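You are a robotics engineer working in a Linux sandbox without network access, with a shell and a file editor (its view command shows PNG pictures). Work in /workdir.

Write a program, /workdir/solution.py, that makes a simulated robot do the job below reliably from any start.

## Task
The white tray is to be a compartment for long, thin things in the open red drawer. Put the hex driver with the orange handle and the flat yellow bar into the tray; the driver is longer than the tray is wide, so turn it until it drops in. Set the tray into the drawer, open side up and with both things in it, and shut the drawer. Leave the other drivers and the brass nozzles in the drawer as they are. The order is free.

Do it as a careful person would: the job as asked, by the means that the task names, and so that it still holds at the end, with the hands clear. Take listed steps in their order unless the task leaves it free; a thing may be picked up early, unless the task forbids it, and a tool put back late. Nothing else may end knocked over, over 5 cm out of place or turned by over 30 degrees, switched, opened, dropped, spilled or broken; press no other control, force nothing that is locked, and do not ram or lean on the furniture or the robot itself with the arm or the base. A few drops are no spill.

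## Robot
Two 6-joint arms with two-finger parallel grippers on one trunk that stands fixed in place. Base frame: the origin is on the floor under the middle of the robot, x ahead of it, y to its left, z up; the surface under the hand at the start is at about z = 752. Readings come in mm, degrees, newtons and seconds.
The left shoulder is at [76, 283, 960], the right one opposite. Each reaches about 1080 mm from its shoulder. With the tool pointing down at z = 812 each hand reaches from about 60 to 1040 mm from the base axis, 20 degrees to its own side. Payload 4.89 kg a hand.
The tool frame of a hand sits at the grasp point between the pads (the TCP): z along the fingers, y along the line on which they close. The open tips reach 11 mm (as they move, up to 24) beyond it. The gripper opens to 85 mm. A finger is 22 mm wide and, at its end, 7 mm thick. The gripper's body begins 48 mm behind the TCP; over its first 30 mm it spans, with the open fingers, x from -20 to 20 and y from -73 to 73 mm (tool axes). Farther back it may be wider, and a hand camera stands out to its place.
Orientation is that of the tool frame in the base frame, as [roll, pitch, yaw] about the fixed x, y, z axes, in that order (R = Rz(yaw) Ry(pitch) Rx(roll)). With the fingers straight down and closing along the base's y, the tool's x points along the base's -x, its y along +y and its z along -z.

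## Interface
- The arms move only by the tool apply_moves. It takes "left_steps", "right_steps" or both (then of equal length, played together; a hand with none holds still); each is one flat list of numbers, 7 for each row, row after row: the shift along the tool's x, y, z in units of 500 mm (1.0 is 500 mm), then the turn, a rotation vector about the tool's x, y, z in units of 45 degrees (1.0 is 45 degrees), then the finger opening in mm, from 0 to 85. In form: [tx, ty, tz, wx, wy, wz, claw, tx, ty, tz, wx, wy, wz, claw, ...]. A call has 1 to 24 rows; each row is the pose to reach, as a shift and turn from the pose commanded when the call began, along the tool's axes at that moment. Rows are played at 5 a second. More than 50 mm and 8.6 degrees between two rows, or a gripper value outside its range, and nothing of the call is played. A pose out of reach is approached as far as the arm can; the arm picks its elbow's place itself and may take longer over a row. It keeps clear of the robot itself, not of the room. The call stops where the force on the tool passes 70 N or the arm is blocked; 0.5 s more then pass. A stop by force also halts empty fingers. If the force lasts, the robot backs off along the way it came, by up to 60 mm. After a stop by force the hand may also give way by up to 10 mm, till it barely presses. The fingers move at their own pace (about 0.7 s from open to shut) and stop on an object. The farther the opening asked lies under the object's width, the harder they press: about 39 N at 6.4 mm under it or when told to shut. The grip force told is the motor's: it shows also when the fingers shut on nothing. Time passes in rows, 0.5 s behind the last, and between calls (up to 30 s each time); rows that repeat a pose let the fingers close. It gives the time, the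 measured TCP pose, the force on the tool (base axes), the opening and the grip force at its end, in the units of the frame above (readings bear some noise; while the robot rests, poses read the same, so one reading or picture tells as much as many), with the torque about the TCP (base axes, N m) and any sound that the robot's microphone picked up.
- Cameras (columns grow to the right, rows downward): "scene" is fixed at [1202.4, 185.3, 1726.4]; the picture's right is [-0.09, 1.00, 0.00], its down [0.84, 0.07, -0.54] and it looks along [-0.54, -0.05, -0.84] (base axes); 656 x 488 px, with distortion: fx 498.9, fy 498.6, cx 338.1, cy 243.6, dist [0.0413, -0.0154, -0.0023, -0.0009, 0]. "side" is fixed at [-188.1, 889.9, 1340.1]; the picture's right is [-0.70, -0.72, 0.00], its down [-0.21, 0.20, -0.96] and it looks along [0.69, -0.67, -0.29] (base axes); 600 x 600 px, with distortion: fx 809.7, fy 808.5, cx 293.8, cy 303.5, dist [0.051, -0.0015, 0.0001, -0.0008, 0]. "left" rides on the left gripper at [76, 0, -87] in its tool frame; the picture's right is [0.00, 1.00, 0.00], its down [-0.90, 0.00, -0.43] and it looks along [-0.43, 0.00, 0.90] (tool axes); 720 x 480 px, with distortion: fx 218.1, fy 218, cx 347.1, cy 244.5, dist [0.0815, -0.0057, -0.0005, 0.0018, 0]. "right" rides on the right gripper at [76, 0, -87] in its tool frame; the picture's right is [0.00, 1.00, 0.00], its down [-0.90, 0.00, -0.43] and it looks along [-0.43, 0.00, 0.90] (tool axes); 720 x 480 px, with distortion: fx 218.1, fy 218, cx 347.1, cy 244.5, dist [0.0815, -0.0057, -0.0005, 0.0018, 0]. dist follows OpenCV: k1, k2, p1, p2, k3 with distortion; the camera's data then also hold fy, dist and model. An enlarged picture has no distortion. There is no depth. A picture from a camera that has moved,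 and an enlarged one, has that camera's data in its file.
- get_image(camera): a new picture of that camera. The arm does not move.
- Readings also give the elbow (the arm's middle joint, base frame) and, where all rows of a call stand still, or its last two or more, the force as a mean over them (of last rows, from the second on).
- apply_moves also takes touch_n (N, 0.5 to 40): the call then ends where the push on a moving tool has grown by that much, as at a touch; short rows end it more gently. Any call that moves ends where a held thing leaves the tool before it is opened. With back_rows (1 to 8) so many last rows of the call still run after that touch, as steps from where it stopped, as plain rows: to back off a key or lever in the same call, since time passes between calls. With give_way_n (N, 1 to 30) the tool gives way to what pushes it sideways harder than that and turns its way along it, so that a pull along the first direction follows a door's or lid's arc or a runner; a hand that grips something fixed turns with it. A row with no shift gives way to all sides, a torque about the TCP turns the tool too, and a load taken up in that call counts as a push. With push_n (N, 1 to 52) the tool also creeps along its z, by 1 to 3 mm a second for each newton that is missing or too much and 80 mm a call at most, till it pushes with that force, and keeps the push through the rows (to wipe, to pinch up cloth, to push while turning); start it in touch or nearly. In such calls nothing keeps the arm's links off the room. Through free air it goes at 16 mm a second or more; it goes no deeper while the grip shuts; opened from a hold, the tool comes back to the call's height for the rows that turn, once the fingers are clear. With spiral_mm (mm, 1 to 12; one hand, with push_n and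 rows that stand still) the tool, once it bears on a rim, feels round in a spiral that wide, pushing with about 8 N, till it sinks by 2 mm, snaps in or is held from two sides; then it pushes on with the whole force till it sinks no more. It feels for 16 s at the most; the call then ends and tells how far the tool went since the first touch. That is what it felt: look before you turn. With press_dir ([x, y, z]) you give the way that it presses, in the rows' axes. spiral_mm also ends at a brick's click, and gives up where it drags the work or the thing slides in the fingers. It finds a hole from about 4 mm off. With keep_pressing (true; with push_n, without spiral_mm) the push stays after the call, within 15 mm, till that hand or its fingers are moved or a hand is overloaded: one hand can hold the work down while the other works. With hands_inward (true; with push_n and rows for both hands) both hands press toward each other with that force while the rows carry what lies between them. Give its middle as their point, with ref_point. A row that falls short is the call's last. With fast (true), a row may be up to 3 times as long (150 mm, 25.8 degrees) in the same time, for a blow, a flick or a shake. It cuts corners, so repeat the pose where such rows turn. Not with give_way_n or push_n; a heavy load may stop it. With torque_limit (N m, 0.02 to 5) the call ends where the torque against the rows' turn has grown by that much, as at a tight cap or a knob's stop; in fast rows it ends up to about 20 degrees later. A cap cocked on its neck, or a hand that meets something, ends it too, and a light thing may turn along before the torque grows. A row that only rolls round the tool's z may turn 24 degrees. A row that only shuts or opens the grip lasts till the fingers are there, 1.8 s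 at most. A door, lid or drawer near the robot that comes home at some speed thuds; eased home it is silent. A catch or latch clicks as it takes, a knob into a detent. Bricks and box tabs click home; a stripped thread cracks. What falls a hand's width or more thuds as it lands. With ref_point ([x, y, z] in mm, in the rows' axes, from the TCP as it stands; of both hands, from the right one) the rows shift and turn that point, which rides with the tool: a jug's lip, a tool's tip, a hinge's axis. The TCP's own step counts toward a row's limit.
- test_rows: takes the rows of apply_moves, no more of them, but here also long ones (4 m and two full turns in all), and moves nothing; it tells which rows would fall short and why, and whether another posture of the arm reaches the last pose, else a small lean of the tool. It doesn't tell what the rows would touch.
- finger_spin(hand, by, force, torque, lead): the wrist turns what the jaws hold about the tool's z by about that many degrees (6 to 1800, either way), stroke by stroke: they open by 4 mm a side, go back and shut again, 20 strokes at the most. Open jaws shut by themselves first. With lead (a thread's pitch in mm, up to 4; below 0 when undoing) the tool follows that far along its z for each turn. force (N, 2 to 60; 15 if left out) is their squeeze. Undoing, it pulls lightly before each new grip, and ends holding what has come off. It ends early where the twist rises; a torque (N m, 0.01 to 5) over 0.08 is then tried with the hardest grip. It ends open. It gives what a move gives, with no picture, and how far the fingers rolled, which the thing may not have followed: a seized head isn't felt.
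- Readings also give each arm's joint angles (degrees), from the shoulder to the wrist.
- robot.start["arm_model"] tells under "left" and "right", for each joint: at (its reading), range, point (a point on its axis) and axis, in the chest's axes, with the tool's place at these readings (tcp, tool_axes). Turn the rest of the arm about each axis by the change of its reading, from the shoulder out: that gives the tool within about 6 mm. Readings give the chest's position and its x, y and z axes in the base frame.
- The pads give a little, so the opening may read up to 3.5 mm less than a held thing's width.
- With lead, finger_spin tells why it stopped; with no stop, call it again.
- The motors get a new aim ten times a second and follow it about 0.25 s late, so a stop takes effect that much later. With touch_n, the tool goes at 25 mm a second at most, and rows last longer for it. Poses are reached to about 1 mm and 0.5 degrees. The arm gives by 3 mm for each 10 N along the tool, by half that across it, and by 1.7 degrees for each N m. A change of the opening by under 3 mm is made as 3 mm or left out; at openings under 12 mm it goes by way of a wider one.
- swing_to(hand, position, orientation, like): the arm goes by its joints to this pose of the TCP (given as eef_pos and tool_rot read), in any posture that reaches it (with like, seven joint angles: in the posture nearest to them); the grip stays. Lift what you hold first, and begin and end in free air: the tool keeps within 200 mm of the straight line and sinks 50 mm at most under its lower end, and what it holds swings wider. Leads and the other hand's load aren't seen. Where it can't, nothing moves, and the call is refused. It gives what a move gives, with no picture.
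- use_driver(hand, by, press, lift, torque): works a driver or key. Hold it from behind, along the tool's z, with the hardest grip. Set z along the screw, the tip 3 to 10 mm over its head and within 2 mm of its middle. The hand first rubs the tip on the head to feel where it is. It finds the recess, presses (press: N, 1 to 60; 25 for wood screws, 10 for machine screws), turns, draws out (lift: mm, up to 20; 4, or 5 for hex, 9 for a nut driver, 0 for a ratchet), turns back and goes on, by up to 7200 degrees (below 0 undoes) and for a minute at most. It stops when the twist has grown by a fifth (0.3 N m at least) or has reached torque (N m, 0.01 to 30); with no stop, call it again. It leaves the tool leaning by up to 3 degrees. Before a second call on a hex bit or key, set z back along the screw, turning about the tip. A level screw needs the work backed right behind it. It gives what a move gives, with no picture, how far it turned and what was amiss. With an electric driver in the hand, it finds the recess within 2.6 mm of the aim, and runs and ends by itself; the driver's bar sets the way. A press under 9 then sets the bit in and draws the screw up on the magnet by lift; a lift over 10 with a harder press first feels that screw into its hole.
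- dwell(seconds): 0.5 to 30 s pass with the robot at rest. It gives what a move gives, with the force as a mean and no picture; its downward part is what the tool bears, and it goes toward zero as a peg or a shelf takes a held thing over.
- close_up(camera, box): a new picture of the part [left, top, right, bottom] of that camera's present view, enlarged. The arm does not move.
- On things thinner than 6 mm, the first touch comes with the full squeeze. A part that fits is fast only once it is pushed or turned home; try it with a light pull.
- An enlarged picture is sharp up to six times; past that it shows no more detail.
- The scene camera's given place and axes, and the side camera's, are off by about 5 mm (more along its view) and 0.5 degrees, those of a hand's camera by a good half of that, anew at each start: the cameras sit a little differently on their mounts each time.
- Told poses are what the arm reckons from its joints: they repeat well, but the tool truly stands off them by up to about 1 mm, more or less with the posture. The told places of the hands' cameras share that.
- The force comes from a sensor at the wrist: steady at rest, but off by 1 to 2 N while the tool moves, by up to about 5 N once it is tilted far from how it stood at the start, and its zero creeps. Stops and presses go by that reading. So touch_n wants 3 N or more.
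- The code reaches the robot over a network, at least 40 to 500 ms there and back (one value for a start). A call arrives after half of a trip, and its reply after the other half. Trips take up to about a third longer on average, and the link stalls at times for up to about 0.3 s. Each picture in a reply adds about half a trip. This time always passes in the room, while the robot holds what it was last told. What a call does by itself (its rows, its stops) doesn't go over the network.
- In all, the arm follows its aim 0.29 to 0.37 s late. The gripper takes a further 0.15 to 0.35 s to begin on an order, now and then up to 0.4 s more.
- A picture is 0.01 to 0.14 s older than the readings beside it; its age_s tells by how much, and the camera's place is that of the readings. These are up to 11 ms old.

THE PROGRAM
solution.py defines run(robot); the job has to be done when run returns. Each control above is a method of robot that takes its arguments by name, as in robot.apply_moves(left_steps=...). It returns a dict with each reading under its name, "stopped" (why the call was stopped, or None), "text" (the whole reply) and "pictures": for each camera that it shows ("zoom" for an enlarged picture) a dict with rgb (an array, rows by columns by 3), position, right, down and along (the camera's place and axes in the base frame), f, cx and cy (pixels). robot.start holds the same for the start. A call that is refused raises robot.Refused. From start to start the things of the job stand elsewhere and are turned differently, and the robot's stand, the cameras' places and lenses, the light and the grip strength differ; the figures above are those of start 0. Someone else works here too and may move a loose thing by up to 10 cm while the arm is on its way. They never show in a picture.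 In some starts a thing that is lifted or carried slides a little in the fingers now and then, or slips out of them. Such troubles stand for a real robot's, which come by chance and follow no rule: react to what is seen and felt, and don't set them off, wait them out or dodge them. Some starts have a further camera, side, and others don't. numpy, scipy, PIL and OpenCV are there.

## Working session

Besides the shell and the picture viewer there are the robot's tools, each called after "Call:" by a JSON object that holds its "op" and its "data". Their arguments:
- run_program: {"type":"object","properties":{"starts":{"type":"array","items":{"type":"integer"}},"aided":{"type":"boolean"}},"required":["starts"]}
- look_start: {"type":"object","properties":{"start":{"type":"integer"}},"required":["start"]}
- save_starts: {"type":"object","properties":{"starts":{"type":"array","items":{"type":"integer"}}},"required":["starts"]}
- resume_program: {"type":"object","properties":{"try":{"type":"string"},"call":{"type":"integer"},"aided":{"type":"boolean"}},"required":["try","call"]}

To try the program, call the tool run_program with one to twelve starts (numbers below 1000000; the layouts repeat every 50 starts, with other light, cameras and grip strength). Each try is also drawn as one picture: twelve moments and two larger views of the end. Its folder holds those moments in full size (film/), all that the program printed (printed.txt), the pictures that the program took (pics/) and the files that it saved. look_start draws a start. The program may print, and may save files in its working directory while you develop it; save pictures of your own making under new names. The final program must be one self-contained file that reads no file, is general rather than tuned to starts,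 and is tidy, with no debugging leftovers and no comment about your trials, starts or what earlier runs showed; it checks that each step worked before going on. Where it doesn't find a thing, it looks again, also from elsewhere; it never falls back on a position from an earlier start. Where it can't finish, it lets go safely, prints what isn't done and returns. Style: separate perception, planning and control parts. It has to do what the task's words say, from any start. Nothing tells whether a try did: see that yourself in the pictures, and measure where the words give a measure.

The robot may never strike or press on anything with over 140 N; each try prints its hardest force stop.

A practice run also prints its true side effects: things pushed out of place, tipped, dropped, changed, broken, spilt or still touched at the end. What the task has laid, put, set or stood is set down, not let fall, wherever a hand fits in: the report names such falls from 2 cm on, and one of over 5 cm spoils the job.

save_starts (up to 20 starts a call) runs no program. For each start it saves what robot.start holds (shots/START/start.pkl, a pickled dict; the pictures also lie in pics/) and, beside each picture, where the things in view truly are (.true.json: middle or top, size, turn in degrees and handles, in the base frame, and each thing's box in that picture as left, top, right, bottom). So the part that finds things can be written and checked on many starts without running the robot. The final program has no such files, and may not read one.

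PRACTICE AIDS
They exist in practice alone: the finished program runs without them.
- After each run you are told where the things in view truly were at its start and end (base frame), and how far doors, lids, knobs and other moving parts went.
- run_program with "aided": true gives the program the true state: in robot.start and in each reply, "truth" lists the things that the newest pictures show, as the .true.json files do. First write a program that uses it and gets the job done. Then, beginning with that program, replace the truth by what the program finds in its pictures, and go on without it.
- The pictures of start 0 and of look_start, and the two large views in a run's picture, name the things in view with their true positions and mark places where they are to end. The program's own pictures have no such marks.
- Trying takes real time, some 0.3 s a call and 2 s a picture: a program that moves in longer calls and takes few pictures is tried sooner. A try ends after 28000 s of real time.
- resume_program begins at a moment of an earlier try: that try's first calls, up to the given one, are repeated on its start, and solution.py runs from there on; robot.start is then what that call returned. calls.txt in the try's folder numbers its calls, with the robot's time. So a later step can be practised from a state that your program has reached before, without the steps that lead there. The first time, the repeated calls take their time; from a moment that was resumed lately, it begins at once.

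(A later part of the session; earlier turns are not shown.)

Call:
{"op": "run_program", "data": {"starts": [9,26,20,21,22,23,24,25], "aided": true}}

```text
start 9: the program ran to its end; ended at 229 s after 103 calls; force stops 0; side effects: none; picture: runs/013_start9/film.png
truly, at the start (base frame, mm): hex driver middle [820.0, 318.0, 910.0], turned -1.0 degrees; white sorting tray top [988.0, 26.0, 903.0], turned -13.0 degrees; test bar middle [1045.0, -111.0, 905.0], turned 174.0 degrees; sorting tray middle [988.0, 26.0, 911.0], turned -13.0 degrees; inside of the third island drawer top [594.0, -33.0, 752.0], turned -90.0 degrees; third island drawer middle [536.0, -33.0, 784.0], slid to 300.0 (shut 0.0, open 312.0); brass nozzle middle [548.0, -243.0, 762.0], turned -77.0 degrees; brass nozzle middle [547.0, -207.0, 762.0], turned -104.0 degrees; brass nozzle middle [548.0, -153.0, 762.0], turned -84.0 degrees; brass nozzle middle [549.0, -114.0, 762.0], turned -76.0 degrees; printed cube middle [980.0, 295.0, 914.0], turned 0.0 degrees; brass nozzle middle [548.0, -60.0, 762.0], turned -97.0 degrees
truly, at the end (base frame, mm): hex driver middle [840.0, 66.0, 765.0], turned -78.0 degrees; test bar middle [881.0, 79.0, 760.0], turned 103.0 degrees; sorting tray middle [856.0, 70.0, 763.0], turned -78.0 degrees; third island drawer middle [836.0, -33.0, 784.0], slid to -0.0 (shut 0.0, open 312.0)
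truly, parts that move: third island drawer slides from 0 (shut) to 312 (open) mm: 300 at the start, -0 to 300 on the way, -0 at the end; white printer gantry slides from -100 (shut) to 10 (open) mm: -0 at the start, -0 to -0 on the way, -0 at the end; white printer model dial turns from 0 (shut) to 60 (open) degrees: -0 at the start, -0 to -0 on the way, -0 at the end; white printer bed carriage slides from -50 (shut) to 30 (open) mm: -0 at the start, -0 to -0 on the way, -0 at the end; third pull-out board slides from 0 (shut) to 300 (open) mm: 0 at the start, 0 to 0 on the way, 0 at the end; second island drawer slides from 0 (shut) to 312 (open) mm: 0 at the start, 0 to 0 on the way, 0 at the end; second pull-out board slides from 0 (shut) to 300 (open) mm: 0 at the start, 0 to 0 on the way, 0 at the end
Done: both things lie in the tray, the tray is in the drawer, and the drawer is shut.
calls 103 time 229.0 cpu 22

start 26: the program ran to its end; ended at 217 s after 108 calls; force stops 0; side effects: none; picture: runs/013_start26/film.png
truly, at the start (base frame, mm): hex driver middle [700.0, 377.0, 910.0], turned -81.0 degrees; white sorting tray top [706.0, 29.0, 903.0], turned 84.0 degrees; test bar middle [798.0, -273.0, 905.0], turned 70.0 degrees; sorting tray middle [706.0, 29.0, 911.0], turned 84.0 degrees; inside of the third island drawer top [494.0, 67.0, 752.0], turned -90.0 degrees; third island drawer middle [436.0, 67.0, 784.0], slid to 300.0 (shut 0.0, open 312.0); brass nozzle middle [448.0, -143.0, 762.0], turned -77.0 degrees; brass nozzle middle [447.0, -107.0, 762.0], turned -104.0 degrees; brass nozzle middle [448.0, -53.0, 762.0], turned -84.0 degrees; brass nozzle middle [449.0, -14.0, 762.0], turned -76.0 degrees; hex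 driver middle [547.0, 182.0, 762.0], turned -77.0 degrees; white printer model dial middle [915.0, -175.0, 940.0], turned to -0.0 degrees (shut 0.0, open 60.0); brass nozzle middle [448.0, 40.0, 762.0], turned -97.0 degrees
truly, at the end (base frame, mm): hex driver middle [736.0, 170.0, 765.0], turned -78.0 degrees; test bar middle [779.0, 176.0, 760.0], turned 102.0 degrees; sorting tray middle [753.0, 173.0, 763.0], turned 102.0 degrees; third island drawer middle [736.0, 67.0, 784.0], slid to -0.0 (shut 0.0, open 312.0)
truly, parts that move: third island drawer slides from 0 (shut) to 312 (open) mm: 300 at the start, -0 to 300 on the way, -0 at the end; white printer model dial turns from 0 (shut) to 60 (open) degrees: -0 at the start, -0 to -0 on the way, -0 at the end; white printer print head slides from -90 (shut) to 90 (open) mm: 0 at the start, 0 to 0 on the way, 0 at the end; white printer gantry slides from -100 (shut) to 10 (open) mm: -0 at the start, -0 to -0 on the way, -0 at the end; white printer bed carriage slides from -50 (shut) to 30 (open) mm: -0 at the start, -0 to -0 on the way, -0 at the end; fourth island drawer slides from 0 (shut) to 312 (open) mm: 0 at the start, 0 to 0 on the way, 0 at the end; white printer home button slides from 0 (shut) to 3 (open) mm: -0 at the start, -0 to -0 on the way, -0 at the end; white printer load and eject button slides from 0 (shut) to 3 (open) mm: -0 at the start, -0 to -0 on the way, -0 at the end
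Setback: the right hand did not get through (stopped in row 7 (right hand): the held thing left the tool; the commanded pose is now the measured one).
Done: both things lie in the tray, the tray is in the drawer, and the drawer is shut.
calls 108 time 217.1 cpu 28

start 20: the program ran to its end; ended at 158 s after 67 calls; force stops 0; side effects: none; picture: runs/013_start20/film.png
truly, at the start (base frame, mm): hex driver middle [964.0, 209.0, 910.0], turned -171.0 degrees; white sorting tray top [845.0, 29.0, 903.0], turned -3.0 degrees; test bar middle [680.0, -218.0, 905.0], turned 38.0 degrees; sorting tray middle [845.0, 29.0, 911.0], turned -3.0 degrees; inside of the third island drawer top [444.0, 17.0, 752.0], turned -90.0 degrees; third island drawer middle [386.0, 17.0, 784.0], slid to 300.0 (shut 0.0, open 312.0); hex driver middle [497.0, 132.0, 762.0], turned -77.0 degrees; white printer model dial middle [865.0, -225.0, 940.0], turned to -0.0 degrees (shut 0.0, open 60.0); white printer gantry middle [908.0, -375.0, 1232.0], slid to -0.0 (shut -100.0, open 10.0); brass nozzle middle [398.0, -193.0, 762.0], turned -77.0 degrees; brass nozzle middle [397.0, -157.0, 762.0], turned -104.0 degrees; brass nozzle middle [398.0, -103.0, 762.0], turned -84.0 degrees; hex driver middle [306.0, 137.0, 762.0], turned -78.0 degrees
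truly, at the end (base frame, mm): hex driver middle [713.0, 154.0, 765.0], turned 102.0 degrees; test bar middle [670.0, 143.0, 760.0], turned -79.0 degrees; sorting tray middle [696.0, 147.0, 763.0], turned -78.0 degrees; third island drawer middle [686.0, 17.0, 784.0], slid to -0.0 (shut 0.0, open 312.0)
truly, parts that move: third island drawer slides from 0 (shut) to 312 (open) mm: 300 at the start, -0 to 300 on the way, -0 at the end; white printer model dial turns from 0 (shut) to 60 (open) degrees: -0 at the start, -0 to -0 on the way, -0 at the end; white printer gantry slides from -100 (shut) to 10 (open) mm: -0 at the start, -0 to -0 on the way, -0 at the end; white printer bed carriage slides from -50 (shut) to 30 (open) mm: -0 at the start, -0 to -0 on the way, -0 at the end; white printer print head slides from -90 (shut) to 90 (open) mm: 0 at the start, 0 to 0 on the way, 0 at the end; third pull-out board slides from 0 (shut) to 300 (open) mm: 0 at the start, 0 to 0 on the way, 0 at the end; white printer home button slides from 0 (shut) to 3 (open) mm: -0 at the start, -0 to -0 on the way, -0 at the end; fourth island drawer slides from 0 (shut) to 312 (open) mm: 0 at the start, 0 to 0 on the way, 0 at the end
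Done: both things lie in the tray, the tray is in the drawer, and the drawer is shut.
calls 67 time 158.2 cpu 18

start 21: the program ran to its end; ended at 181 s after 88 calls; force stops 0; side effects: none; picture: runs/013_start21/film.png
truly, at the start (base frame, mm): hex driver middle [965.0, 394.0, 910.0], turned -67.0 degrees; white sorting tray top [967.0, 14.0, 903.0], turned 76.0 degrees; test bar middle [816.0, -50.0, 905.0], turned 112.0 degrees; sorting tray middle [967.0, 14.0, 911.0], turned 76.0 degrees; inside of the third island drawer top [644.0, -33.0, 752.0], turned -90.0 degrees; third island drawer middle [586.0, -33.0, 784.0], slid to 300.0 (shut 0.0, open 312.0); brass nozzle middle [597.0, -207.0, 762.0], turned -104.0 degrees; brass nozzle middle [598.0, -243.0, 762.0], turned -77.0 degrees; brass nozzle middle [598.0, -153.0, 762.0], turned -84.0 degrees
truly, at the end (base frame, mm): hex driver middle [887.0, 71.0, 765.0], turned -78.0 degrees; test bar middle [930.0, 79.0, 760.0], turned 101.0 degrees; sorting tray middle [904.0, 75.0, 763.0], turned 102.0 degrees; third island drawer middle [886.0, -33.0, 784.0], slid to -0.0 (shut 0.0, open 312.0)
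truly, parts that move: third island drawer slides from 0 (shut) to 312 (open) mm: 300 at the start, -0 to 300 on the way, -0 at the end; white printer gantry slides from -100 (shut) to 10 (open) mm: -0 at the start, -0 to -0 on the way, -0 at the end; white printer model dial turns from 0 (shut) to 60 (open) degrees: -0 at the start, -0 to -0 on the way, -0 at the end; white printer bed carriage slides from -50 (shut) to 30 (open) mm: -0 at the start, -0 to -0 on the way, -0 at the end; third pull-out board slides from 0 (shut) to 300 (open) mm: 0 at the start, 0 to 0 on the way, 0 at the end; second island drawer slides from 0 (shut) to 312 (open) mm: 0 at the start, 0 to 0 on the way, 0 at the end; second pull-out board slides from 0 (shut) to 300 (open) mm: 0 at the start, 0 to 0 on the way, 0 at the end
Done: both things lie in the tray, the tray is in the drawer, and the drawer is shut.
calls 88 time 181.1 cpu 23

start 22: the program ran to its end; ended at 150 s after 69 calls; force stops 0; side effects: none; picture: runs/013_start22/film.png
truly, at the start (base frame, mm): hex driver middle [815.0, 152.0, 910.0], turned -5.0 degrees; white sorting tray top [914.0, -36.0, 903.0], turned 53.0 degrees; test bar middle [778.0, -197.0, 905.0], turned -135.0 degrees; sorting tray middle [914.0, -36.0, 911.0], turned 53.0 degrees; inside of the third island drawer top [544.0, -83.0, 752.0], turned -90.0 degrees; third island drawer middle [486.0, -83.0, 784.0], slid to 300.0 (shut 0.0, open 312.0); brass nozzle middle [497.0, -257.0, 762.0], turned -104.0 degrees; brass nozzle middle [498.0, -203.0, 762.0], turned -84.0 degrees; brass nozzle middle [498.0, -293.0, 762.0], turned -77.0 degrees; brass nozzle middle [499.0, -164.0, 762.0], turned -76.0 degrees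; brass nozzle middle [498.0, -110.0, 762.0], turned -97.0 degrees; hex driver middle [597.0, 32.0, 762.0], turned -77.0 degrees
truly, at the end (base frame, mm): hex driver middle [820.0, 30.0, 765.0], turned 101.0 degrees; test bar middle [778.0, 23.0, 760.0], turned -78.0 degrees; sorting tray middle [803.0, 30.0, 763.0], turned 102.0 degrees; third island drawer middle [786.0, -83.0, 784.0], slid to -0.0 (shut 0.0, open 312.0)
truly, parts that move: third island drawer slides from 0 (shut) to 312 (open) mm: 300 at the start, -0 to 300 on the way, -0 at the end; white printer gantry slides from -100 (shut) to 10 (open) mm: -0 at the start, -0 to -0 on the way, -0 at the end; white printer bed carriage slides from -50 (shut) to 30 (open) mm: -0 at the start, -0 to -0 on the way, -0 at the end; white printer model dial turns from 0 (shut) to 60 (open) degrees: -0 at the start, -0 to -0 on the way, -0 at the end; third pull-out board slides from 0 (shut) to 300 (open) mm: 0 at the start, 0 to 0 on the way, 0 at the end; second island drawer slides from 0 (shut) to 312 (open) mm: 0 at the start, 0 to 0 on the way, 0 at the end; second pull-out board slides from 0 (shut) to 300 (open) mm: 0 at the start, 0 to 0 on the way, 0 at the end
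Done: both things lie in the tray, the tray is in the drawer, and the drawer is shut.
calls 69 time 150.2 cpu 18

start 23: the program ran to its end; ended at 189 s after 84 calls; force stops 0; side effects: none; picture: runs/013_start23/film.png
truly, at the start (base frame, mm): hex driver middle [820.0, -31.0, 910.0], turned 3.0 degrees; white sorting tray top [1006.0, 54.0, 903.0], turned 106.0 degrees; test bar middle [823.0, -99.0, 905.0], turned -15.0 degrees; sorting tray middle [1006.0, 54.0, 911.0], turned 106.0 degrees; inside of the third island drawer top [644.0, -83.0, 752.0], turned -90.0 degrees; third island drawer middle [586.0, -83.0, 784.0], slid to 300.0 (shut 0.0, open 312.0); hex driver middle [506.0, 37.0, 762.0], turned -78.0 degrees; hex driver middle [697.0, 32.0, 762.0], turned -77.0 degrees; brass nozzle middle [598.0, -293.0, 762.0], turned -77.0 degrees; brass nozzle middle [597.0, -257.0, 762.0], turned -104.0 degrees; brass nozzle middle [598.0, -110.0, 762.0], turned -97.0 degrees; brass nozzle middle [598.0, -203.0, 762.0], turned -84.0 degrees; brass nozzle middle [599.0, -164.0, 762.0], turned -76.0 degrees
truly, at the end (base frame, mm): hex driver middle [921.0, 27.0, 765.0], turned -78.0 degrees; test bar middle [879.0, 21.0, 760.0], turned -78.0 degrees; sorting tray middle [904.0, 23.0, 763.0], turned 102.0 degrees; third island drawer middle [886.0, -83.0, 784.0], slid to -0.0 (shut 0.0, open 312.0)
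truly, parts that move: third island drawer slides from 0 (shut) to 312 (open) mm: 300 at the start, -0 to 300 on the way, -0 at the end; white printer gantry slides from -100 (shut) to 10 (open) mm: -0 at the start, -0 to -0 on the way, -0 at the end; white printer bed carriage slides from -50 (shut) to 30 (open) mm: -0 at the start, -0 to -0 on the way, -0 at the end; white printer model dial turns from 0 (shut) to 60 (open) degrees: -0 at the start, -0 to -0 on the way, -0 at the end; third pull-out board slides from 0 (shut) to 300 (open) mm: 0 at the start, 0 to 0 on the way, 0 at the end; second island drawer slides from 0 (shut) to 312 (open) mm: 0 at the start, 0 to 0 on the way, 0 at the end
Setback: the right hand did not get through (out of reach).
Done: both things lie in the tray, the tray is in the drawer, and the drawer is shut.
calls 84 time 189.0 cpu 24

start 24: the program ran to its end; ended at 186 s after 81 calls; force stops 0; side effects: none; picture: runs/013_start24/film.png
truly, at the start (base frame, mm): hex driver middle [716.0, 189.0, 910.0], turned 30.0 degrees; white sorting tray top [768.0, 28.0, 903.0], turned 3.0 degrees; test bar middle [915.0, -231.0, 905.0], turned 175.0 degrees; sorting tray middle [768.0, 28.0, 911.0], turned 3.0 degrees; inside of the third island drawer top [544.0, 17.0, 752.0], turned -90.0 degrees; third island drawer middle [486.0, 17.0, 784.0], slid to 300.0 (shut 0.0, open 312.0); brass nozzle middle [498.0, -193.0, 762.0], turned -77.0 degrees; brass nozzle middle [497.0, -157.0, 762.0], turned -104.0 degrees; brass nozzle middle [498.0, -103.0, 762.0], turned -84.0 degrees; brass nozzle middle [499.0, -64.0, 762.0], turned -76.0 degrees; hex driver middle [597.0, 132.0, 762.0], turned -77.0 degrees
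truly, at the end (base frame, mm): hex driver middle [815.0, 138.0, 765.0], turned -78.0 degrees; test bar middle [773.0, 128.0, 760.0], turned 103.0 degrees; sorting tray middle [798.0, 134.0, 763.0], turned -78.0 degrees; third island drawer middle [786.0, 17.0, 784.0], slid to -0.0 (shut 0.0, open 312.0)
truly, parts that move: third island drawer slides from 0 (shut) to 312 (open) mm: 300 at the start, -0 to 300 on the way, -0 at the end; white printer print head slides from -90 (shut) to 90 (open) mm: 0 at the start, 0 to 0 on the way, 0 at the end; white printer model dial turns from 0 (shut) to 60 (open) degrees: -0 at the start, -0 to -0 on the way, -0 at the end; white printer gantry slides from -100 (shut) to 10 (open) mm: -0 at the start, -0 to -0 on the way, -0 at the end; white printer bed carriage slides from -50 (shut) to 30 (open) mm: -0 at the start, -0 to -0 on the way, -0 at the end; white printer home button slides from 0 (shut) to 3 (open) mm: -0 at the start, -0 to -0 on the way, -0 at the end; third pull-out board slides from 0 (shut) to 300 (open) mm: 0 at the start, 0 to 0 on the way, 0 at the end; fourth island drawer slides from 0 (shut) to 312 (open) mm: 0 at the start, 0 to 0 on the way, 0 at the end
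Done: both things lie in the tray, the tray is in the drawer, and the drawer is shut.
calls 81 time 185.9 cpu 20

start 25: the program ran to its end; ended at 224 s after 105 calls; force stops 0; side effects: none; picture: runs/013_start25/film.png
truly, at the start (base frame, mm): hex driver middle [817.0, -12.0, 910.0], turned -76.0 degrees; white sorting tray top [963.0, 13.0, 903.0], turned 62.0 degrees; test bar middle [773.0, -325.0, 905.0], turned -17.0 degrees; sorting tray middle [963.0, 13.0, 911.0], turned 62.0 degrees; inside of the third island drawer top [644.0, 17.0, 752.0], turned -90.0 degrees; third island drawer middle [586.0, 17.0, 784.0], slid to 300.0 (shut 0.0, open 312.0); brass nozzle middle [598.0, -193.0, 762.0], turned -77.0 degrees; brass nozzle middle [597.0, -157.0, 762.0], turned -104.0 degrees; brass nozzle middle [598.0, -103.0, 762.0], turned -84.0 degrees; hex driver middle [506.0, 137.0, 762.0], turned -78.0 degrees; brass nozzle middle [599.0, -64.0, 762.0], turned -76.0 degrees
truly, at the end (base frame, mm): hex driver middle [926.0, 113.0, 765.0], turned -78.0 degrees; test bar middle [884.0, 103.0, 760.0], turned 102.0 degrees; sorting tray middle [909.0, 110.0, 763.0], turned 102.0 degrees; third island drawer middle [886.0, 17.0, 784.0], slid to -0.0 (shut 0.0, open 312.0)
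truly, parts that move: third island drawer slides from 0 (shut) to 312 (open) mm: 300 at the start, -0 to 300 on the way, -0 at the end; white printer print head slides from -90 (shut) to 90 (open) mm: 0 at the start, 0 to 0 on the way, 0 at the end; white printer gantry slides from -100 (shut) to 10 (open) mm: -0 at the start, -0 to -0 on the way, -0 at the end; white printer model dial turns from 0 (shut) to 60 (open) degrees: -0 at the start, -0 to -0 on the way, -0 at the end; white printer bed carriage slides from -50 (shut) to 30 (open) mm: -0 at the start, -0 to -0 on the way, -0 at the end; third pull-out board slides from 0 (shut) to 300 (open) mm: 0 at the start, 0 to 0 on the way, 0 at the end; fourth island drawer slides from 0 (shut) to 312 (open) mm: 0 at the start, 0 to 0 on the way, 0 at the end; fourth pull-out board slides from 0 (shut) to 300 (open) mm: 0 at the start, 0 to 0 on the way, 0 at the end
Setback: the tray cannot be brought to its place.
Setback: the tray cannot be brought to its place.
Done: both things lie in the tray, the tray is in the drawer, and the drawer is shut.
calls 105 time 223.7 cpu 27
```

```bash
cd /workdir; cat /tmp/f1.txt | tail -60; echo ------; cat /tmp/f2.txt | tail -60; ps aux | grep fuzz | head
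```

```text
66 bench [626. 117.] driver [128.  92.] 166 bar [ 252. -376.] -48 tray [ 159. -143.] 121 FAILED cpu 3
   left driver tilt 0 skew 0 cant 0 at [-24.   0.] open 37 bal 1 cost 0 -> tray [ 144. -151.]
   FAIL no move
------
224 bench [676. -33.] driver [ 71. 259.] -139 bar [410. 125.] -131 tray [191. 150.] 126 FAILED cpu 2
   left driver tilt 0 skew 0 cant 0 at [-24.   0.] open 37 bal 1 cost 0 -> tray [205. 160.]
   FAIL no move
agent     4183  0.0  0.0   4320  2640 ?        S    14:49   0:00 grep fuzz
```

```bash
cd /workdir; ls runs | tail -12; for s in 23 25 26; do echo "=== $s"; cat runs/013_start$s/printed.txt | tail -30; done; wc -l src/*.py
```

```text
011_start19
012_start26
012_start6
012_start9
013_start20
013_start21
013_start22
013_start23
013_start24
013_start25
013_start26
013_start9
=== 23
Setback: the right hand did not get through (out of reach).
Done: both things lie in the tray, the tray is in the drawer, and the drawer is shut.
calls 84 time 189.0 cpu 24
=== 25
Setback: the tray cannot be brought to its place.
Setback: the tray cannot be brought to its place.
Done: both things lie in the tray, the tray is in the drawer, and the drawer is shut.
calls 105 time 223.7 cpu 27
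=== 26
Setback: the right hand did not get through (stopped in row 7 (right hand): the held thing left the tool; the commanded pose is now the measured one).
Done: both things lie in the tray, the tray is in the drawer, and the drawer is shut.
calls 108 time 217.1 cpu 28
  326 src/00_head.py
  482 src/10_see.py
  548 src/20_plan.py
   65 src/30_control.py
  419 src/40_job.py
 1840 total
```

```bash
cd /workdir; cat src/00_head.py
```

```text
"""Put the orange hex driver and the yellow bar into the white tray, set the tray
into the open red drawer, and shut the drawer.

The parts are, in this order: shapes, perception, planning, control, and the job,
which ties them together.  Lengths are in mm, angles in degrees, forces in N.
A pose is a 4 x 4 matrix, in the base frame unless its name says otherwise.
"""
import heapq
import itertools
from dataclasses import dataclass, field, replace

import cv2
import numpy as np
from scipy.spatial import ConvexHull
from scipy.spatial.transform import Rotation

HANDS = ("left", "right")


class Setback(Exception):
    """A step did not work out; the job looks again and goes on from what it sees."""


class Stuck(Exception):
    """The job cannot be brought any further."""


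# ======================================================================================
# Shapes
# ======================================================================================

def turn(axis, degrees):
    """Poses that only turn about the x, y or z axis; the angle may be an array."""
    angle = np.radians(np.asarray(degrees, float))
    i, j = {"x": (1, 2), "y": (2, 0), "z": (0, 1)}[axis]
    pose = np.tile(np.eye(4), angle.shape + (1, 1))
    pose[..., i, i] = pose[..., j, j] = np.cos(angle)
    pose[..., j, i] = np.sin(angle)
    pose[..., i, j] = -np.sin(angle)
    return pose


def frame(x=0.0, y=0.0, z=0.0, yaw=0.0):
    """Level poses; the arguments may be arrays."""
    x, y, z, yaw = np.broadcast_arrays(x, y, z, yaw)
    pose = turn("z", yaw)
    pose[..., :3, 3] = np.stack([x, y, z], -1)
    return pose


def inverse(pose):
    return np.linalg.inv(pose)


def transform(pose, points):
    """Points given in the frame of one or many poses, in the outer frame."""
    return np.asarray(points, float) @ np.swapaxes(pose[..., :3, :3], -1, -2) + pose[..., None, :3, 3]


def wrap(degrees, period=360.0):
    return (degrees + period / 2) % period - period / 2


def yaw_of(pose):
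    return np.degrees(np.arctan2(-pose[..., 0, 1], pose[..., 1, 1]))


def tilt_of(pose):
    return np.degrees(np.arccos(np.clip(pose[..., 2, 2], -1, 1)))


def levelled(pose, z):
    return frame(pose[0, 3], pose[1, 3], z, yaw_of(pose))


def distance(a, b):
    return np.linalg.norm(a[..., :3, 3] - b[..., :3, 3], axis=-1)


def angle_between(a, b):
    trace = np.sum(a[..., :3, :3] * b[..., :3, :3], axis=(-1, -2))
    return np.degrees(np.arccos(np.clip((trace - 1) / 2, -1, 1)))


def grid(*axes):
    """All combinations of the values, as one flat array for each axis."""
    return [a.ravel().astype(float) for a in np.meshgrid(*axes, indexing="ij")]


def corners(box):
    """A box is (x from, x to, y from, y to, z from, z to)."""
    return np.array(list(itertools.product(box[0:2], box[2:4], box[4:6])), float)


def grown(box, margin):
    return np.add(box, [-margin, margin] * (len(box) // 2))


def inside(points, box):
    """Whether points lie in a box, or over it if it has no heights."""
    points = points[..., :len(box) // 2]
    return np.all((points > box[::2]) & (points < box[1::2]), -1)


@dataclass(frozen=True, eq=False)
class Kind:
    """A thing of the job, in its own frame: x along it, the origin under its middle."""
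    name: str
    colour: str
    outline: np.ndarray   # corners of the convex part that has this colour
    parts: tuple          # boxes that make it up
    thickness: float      # between the pads
    balance: float        # x of its centre of mass
    sites: tuple          # where to take it: x, y, the floor under the tips, direction

    @property
    def extent(self):
        points = np.concatenate([corners(part) for part in self.parts])
        return np.stack([points.min(0), points.max(0)], 1).ravel()


TRAY_FLOOR = 3.0
TRAY_INSIDE = (82.0, 57.0)
TRAY = Kind(
    "tray", "grey", corners((-85, 85, -60, 60, 0, 22)),
    parts=((-85, 85, -60, 60, 0, TRAY_FLOOR), (-85, 85, -60, -57, 0, 22), (-85, 85, 57, 60, 0, 22),
           (-85, -82, -60, 60, 0, 22), (82, 85, -60, 60, 0, 22)),
    thickness=3.0, balance=0.0,
    sites=tuple([(x, y, TRAY_FLOOR, 0) for x in (0, -15, 15, -35, 35, -58, 58) for y in (-58.5, 58.5)]
                + [(x, y, TRAY_FLOOR, 90) for y in (0, -33, 33) for x in (-83.5, 83.5)]))
DRIVER = Kind(
    "driver", "orange",
    np.array([(x, side * y, z) for x in (-71, 10) for side in (-1, 1) for y, z in ((5, 1.3), (10, 10), (5, 18.7))]),
    parts=((-77, 11, -10, 10, 0, 20), (11, 77, -2, 2, 8, 12)),
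    thickness=19.0, balance=-24.0,
    sites=tuple((x, 0, 0, 0) for x in (-24, -36, -12, -56, -2)))
OTHER_WAY = frame(2 * DRIVER.outline[:, 0].mean(), yaw=180)   # the driver end for end, its handle in place
BAR = Kind(
    "bar", "yellow", corners((-55, 55, -8, 8, 0, 10)),
    parts=((-55, 55, -8, 8, 0, 10),),
    thickness=16.0, balance=0.0,
    sites=tuple((x, 0, 0, 0) for x in (0, -14, 14, -30, 30, -43, 43)))
TOOLS = (DRIVER, BAR)

# The bench's frame: on the floor under its front edge, abreast of the drawer's middle,
# with x into the bench.  The printer is part of the bench.
BENCH_TOP = 900.0
BENCH_SLAB = (0, 900, -1000, 1500, 876, BENCH_TOP)
BENCH_BODY = ((2, 900, -1000, -262, 0, 876), (2, 900, 262, 1500, 0, 876))
WORK_AREA = (0, 540, -560, 660)
CLUTTER_HEIGHT = 30.0
PRINTER = (
    (352, 520, -169, -105, 900, 1380),   # near tower
    (272, 304, -169, -105, 900, 925),    # its foot, in steps
    (304, 329, -169, -105, 900, 965),
    (329, 352, -169, -105, 900, 1060),
    (342, 445, -700, -129, 1195, 1300),  # gantry
    (352, 445, -700, -169, 900, 1380),   # frame
    (222, 304, -462, -322, 965, 1026),   # bin under the bed
    (222, 354, -334, -309, 935, 1005),   # cable chain
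    (245, 354, -334, -309, 912, 935),
    (294, 555, -507, -279, 1005, 1062),  # bed
    (309, 525, -462, -317, 900, 1005),
    (334, 425, -272, -203, 900, 975),    # dial
    (262, 525, -707, -557, 900, 1030))   # control panel

# The drawer's frame: on the floor under the middle of its front's outer face, x into it.
DRAWER_FLOOR = 752.0
DRAWER_SHUT = 2.0   # x of this frame in the bench's, with the drawer home
DRAWER_INSIDE = (25, 407, -246, 246)
DRAWER_FRONT = (0, 16, -269, 269, 720, 874)
DRAWER_BOX = ((16, 25, -256, 256, 742, 853), (16, 417, -256, -246, 742, 853),
              (16, 417, 246, 256, 742, 853), (16, 417, -256, 256, 742, DRAWER_FLOOR))
FRONT = Kind("drawer", "red", corners((0, 16, -269, 269, 853, 874)), (DRAWER_FRONT,), 16.0, 0.0, sites=())

# The robot.
TRUNK = ((-160, 160, -545, 545, 0, 800), (-35, 35, -35, 35, 800, 1900))
TOOL_DOWN = np.diag([-1.0, 1.0, -1.0, 1.0])
FINGER_HALF_WIDTH = 11.0
FINGER_TIP, FINGER_ROOT = 7.0, 14.0   # thickness
WIDE_OPEN = 85.0


def tip_reach(opening):
    """How far the finger tips stand beyond the TCP; they move on an arc."""
    return np.sqrt(57.0 ** 2 - ((np.asarray(opening, float) - 11) / 2) ** 2) - 32.7


class Arm:
    """Closed-form kinematics of an arm with its elbow up, from the robot's own model."""
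    ROLL_LIMIT = 169.0

    def __init__(self, start, hand):
        model = start["arm_model"][hand]
        point = np.array(model["point"]) + start["chest position"]
        self.side = 1.0 if hand == "left" else -1.0
        self.base = np.array([*point[0, :2], point[1, 2]])
        across = np.array(model["axis"][1])
        self.offsets = (point - self.base) @ across
        flat = point - np.outer(self.offsets, across)
        self.upper, self.fore = np.linalg.norm(flat[3] - flat[1]), np.linalg.norm(flat[4] - flat[3])
        self.wrist = abs((point[6] - point[5]) @ model["axis"][5])
        axis = np.array(model["tool_axes"][2])
        tcp = np.array(model["tcp"]) + start["chest position"]
        self.tool = (tcp - point[5]) @ axis

    def solve(self, poses):
        """For tool poses: how much is to spare before a joint's end or the stretched arm
        (in degrees; below 0 is out of reach), the wrist's roll, and points along the arm."""
        x, z = poses[:, :3, 0], poses[:, :3, 2]
        hub = poses[:, :3, 3] - self.tool * z
        d = hub - self.base
        out = np.sqrt(np.maximum(d[:, 0] ** 2 + d[:, 1] ** 2 - self.offsets[6] ** 2, 1.0))
        heading = np.arctan2(d[:, 1], d[:, 0]) - np.arctan2(self.offsets[6], out)
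        u = np.stack([np.cos(heading), np.sin(heading), 0 * heading], 1)
        v = np.stack([-u[:, 1], u[:, 0], u[:, 2]], 1)
        link = np.cross(z, v)
        link /= np.maximum(np.linalg.norm(link, axis=1, keepdims=True), 1e-6)
        ahead, up = out - self.wrist * np.sum(link * u, 1), d[:, 2] - self.wrist * link[:, 2]
        bend = (ahead ** 2 + up ** 2 - self.upper ** 2 - self.fore ** 2) / (2 * self.upper * self.fore)
        elbow = np.arccos(np.clip(bend, -1, 1))
        shoulder = np.arctan2(ahead, up) - np.arctan2(self.fore * np.sin(elbow), self.upper + self.fore * np.cos(elbow))
        pitch = np.degrees(shoulder + elbow + np.arctan2(link[:, 2], np.sum(link * u, 1)))
        roll = np.degrees(np.arctan2(np.sum(x * np.cross(z, link), 1), -np.sum(x * link, 1)))
        sideways = np.degrees(np.arcsin(np.abs(np.sum(z * v, 1)).clip(0, 1)))
        spare = np.min([np.degrees(elbow) - 13, 155 - np.degrees(elbow), 100 - np.degrees(shoulder),
                        np.degrees(shoulder) + 60, 60 - sideways, pitch + 55, 260 - pitch,
                        (self.ROLL_LIMIT - np.abs(roll)) * 2, (ahead - 120) / 4], 0)
        joint = self.base + self.upper * (np.sin(shoulder)[:, None] * u + np.cos(shoulder)[:, None] * [0, 0, 1])
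        inner = hub - self.wrist * link
        outer = inner + (self.offsets[4] - self.offsets[6]) * v
        joint_out = joint + self.offsets[3] * v
        points = [hub, hub - 25 * z, (hub + inner) / 2, inner, inner - 25 * link, (inner + outer) / 2, outer,
                  *(outer + (joint_out - outer) * share for share in (0.2, 0.4, 0.6, 0.8)),
                  joint_out, joint + self.offsets[1] * v]
        return spare, roll, np.stack(points, 1)

    RADII = np.array([54, 54, 54, 56, 56, 56, 60, 56, 56, 58, 62, 74, 74], float)


def hand_spheres(opening):
    """Spheres that cover the hand at each opening: centres in the tool's frame, and radii."""
    half, tip = opening / 2, tip_reach(opening)
    knuckle, elbow = (half + 18, tip - 44), (56 + opening * 0.17, -62 - opening * 0.28)
    side = [(x, half + 3.5, tip - 3.5, 3.5) for x in (-7.5, 0, 7.5)]
    side += [(x, half + 7, tip - up, 7.0) for x in (-5, 5) for up in (12, 21, 30)]
    side += [(x, half + 7, tip - 42, 8.0) for x in (-7, 7)]
    for share, x in itertools.product((0.0, 0.33, 0.66, 1.0), (-10, 10)):
        y, z = (a + (b - a) * share for a, b in zip(knuckle, elbow))
        side.append((x * (0.6 + 0.4 * share), y, z, 10.0 + share))
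    side += [(x, half * share + 12, (tip + 28) * share - 70, 11.0) for x in (-9, 9) for share in (0.35, 0.7)]
    side.append((0, 24, -78, 23.0))
    body = [(0, 0, -64, 23.0), (-42, 0, -100, 31.0), (81, 0, -97, 27.0), (55, 0, -112, 16.0)]
    body += [(0, 0, z, 45.0) for z in (-118, -145, -172, -200)]
    spheres = side + [(x, -y, z, r) for x, y, z, r in side] + body
    centres = np.stack([np.stack(np.broadcast_arrays(x, y, z, opening)[:3], -1) for x, y, z, _ in spheres], -2)
    return centres, np.array([sphere[3] for sphere in spheres])


@dataclass
class World:
    """What has been seen so far."""
    bench: np.ndarray = None
    drawer: np.ndarray = None
    things: dict = field(default_factory=dict)     # Kind -> pose
    clutter: list = field(default_factory=list)    # (pose, box) of other things on the bench
    contents: list = field(default_factory=list)   # (pose, box) of other things in the drawer
    misses: list = field(default_factory=list)     # tool poses from which taking a thing has failed

    def with_things(self, changes):
        """A copy in which things stand elsewhere, or (None) are taken away."""
        things = {kind: pose for kind, pose in {**self.things, **changes}.items() if pose is not None}
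        return replace(self, things=things)

    def shift(self, kind, pose):
        """Note where a thing is now.  What lay in the tray has gone along with it."""
        if kind is TRAY and TRAY in self.things:
            pose = min(pose, pose @ turn("z", 180), key=lambda way: angle_between(way, self.things[TRAY]))
            self.things.update({tool: pose @ local for tool, local in self.load().items()})
        self.things[kind] = pose

    def on_bench(self, kind):
        return self.things[kind][2, 3] > BENCH_TOP - 30

    def over_tray(self, pose):
        if TRAY not in self.things:
            return False
        return bool(np.all(np.abs((inverse(self.things[TRAY]) @ pose)[:3, 3]) < (*TRAY_INSIDE, 60)))

    def wall_gap(self, kind, pose):
        """How far a tool keeps from the tray's walls; below 0 it reaches over them."""
        points = transform(inverse(self.things[TRAY]) @ pose, np.concatenate([corners(part) for part in kind.parts]))
        return np.min(TRAY_INSIDE - np.abs(points[:, :2]))

    def crosses_something(self, kind, pose):
        """Whether a tool, seen from above, reaches over anything that could prop it up."""
        points = transform(pose, [(x, y, 0) for box in kind.parts for x in np.arange(box[0], box[1], 2.0) for y in box[2:4]])
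        boxes = [(place, box) for other, place in self.things.items() if other is not kind
                 for box in other.parts if box != TRAY.parts[0]]
        return any(inside(transform(inverse(place), points), grown(box[:4], 1.5)).any()
                   for place, box in boxes + self.clutter + self.contents)

    def within_tray(self, kind):
        """Whether the tool lies between the tray's walls, and on its floor."""
        if kind not in self.things or TRAY not in self.things:
            return False
        pose = inverse(self.things[TRAY]) @ self.things[kind]
        return bool(self.wall_gap(kind, self.things[kind]) > -4 and tilt_of(pose) < 2.8
                    and abs(pose[2, 3] - TRAY_FLOOR) < 7)

    def loose_tools(self):
        return [kind for kind in TOOLS if not self.within_tray(kind)]

    def load(self):
        """The tools that ride in the tray, with their poses in its frame."""
        return {kind: inverse(self.things[TRAY]) @ self.things[kind] for kind in TOOLS if self.within_tray(kind)}

    def tray_stowed(self):
        """Whether the tray stands level on the drawer's floor."""
        pose = self.things[TRAY]
        return bool(abs(pose[2, 3] - DRAWER_FLOOR) < 6 and tilt_of(pose) < 3)

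    def drawer_gap(self):
        return DRAWER_SHUT - (inverse(self.bench) @ self.drawer)[0, 3]
```

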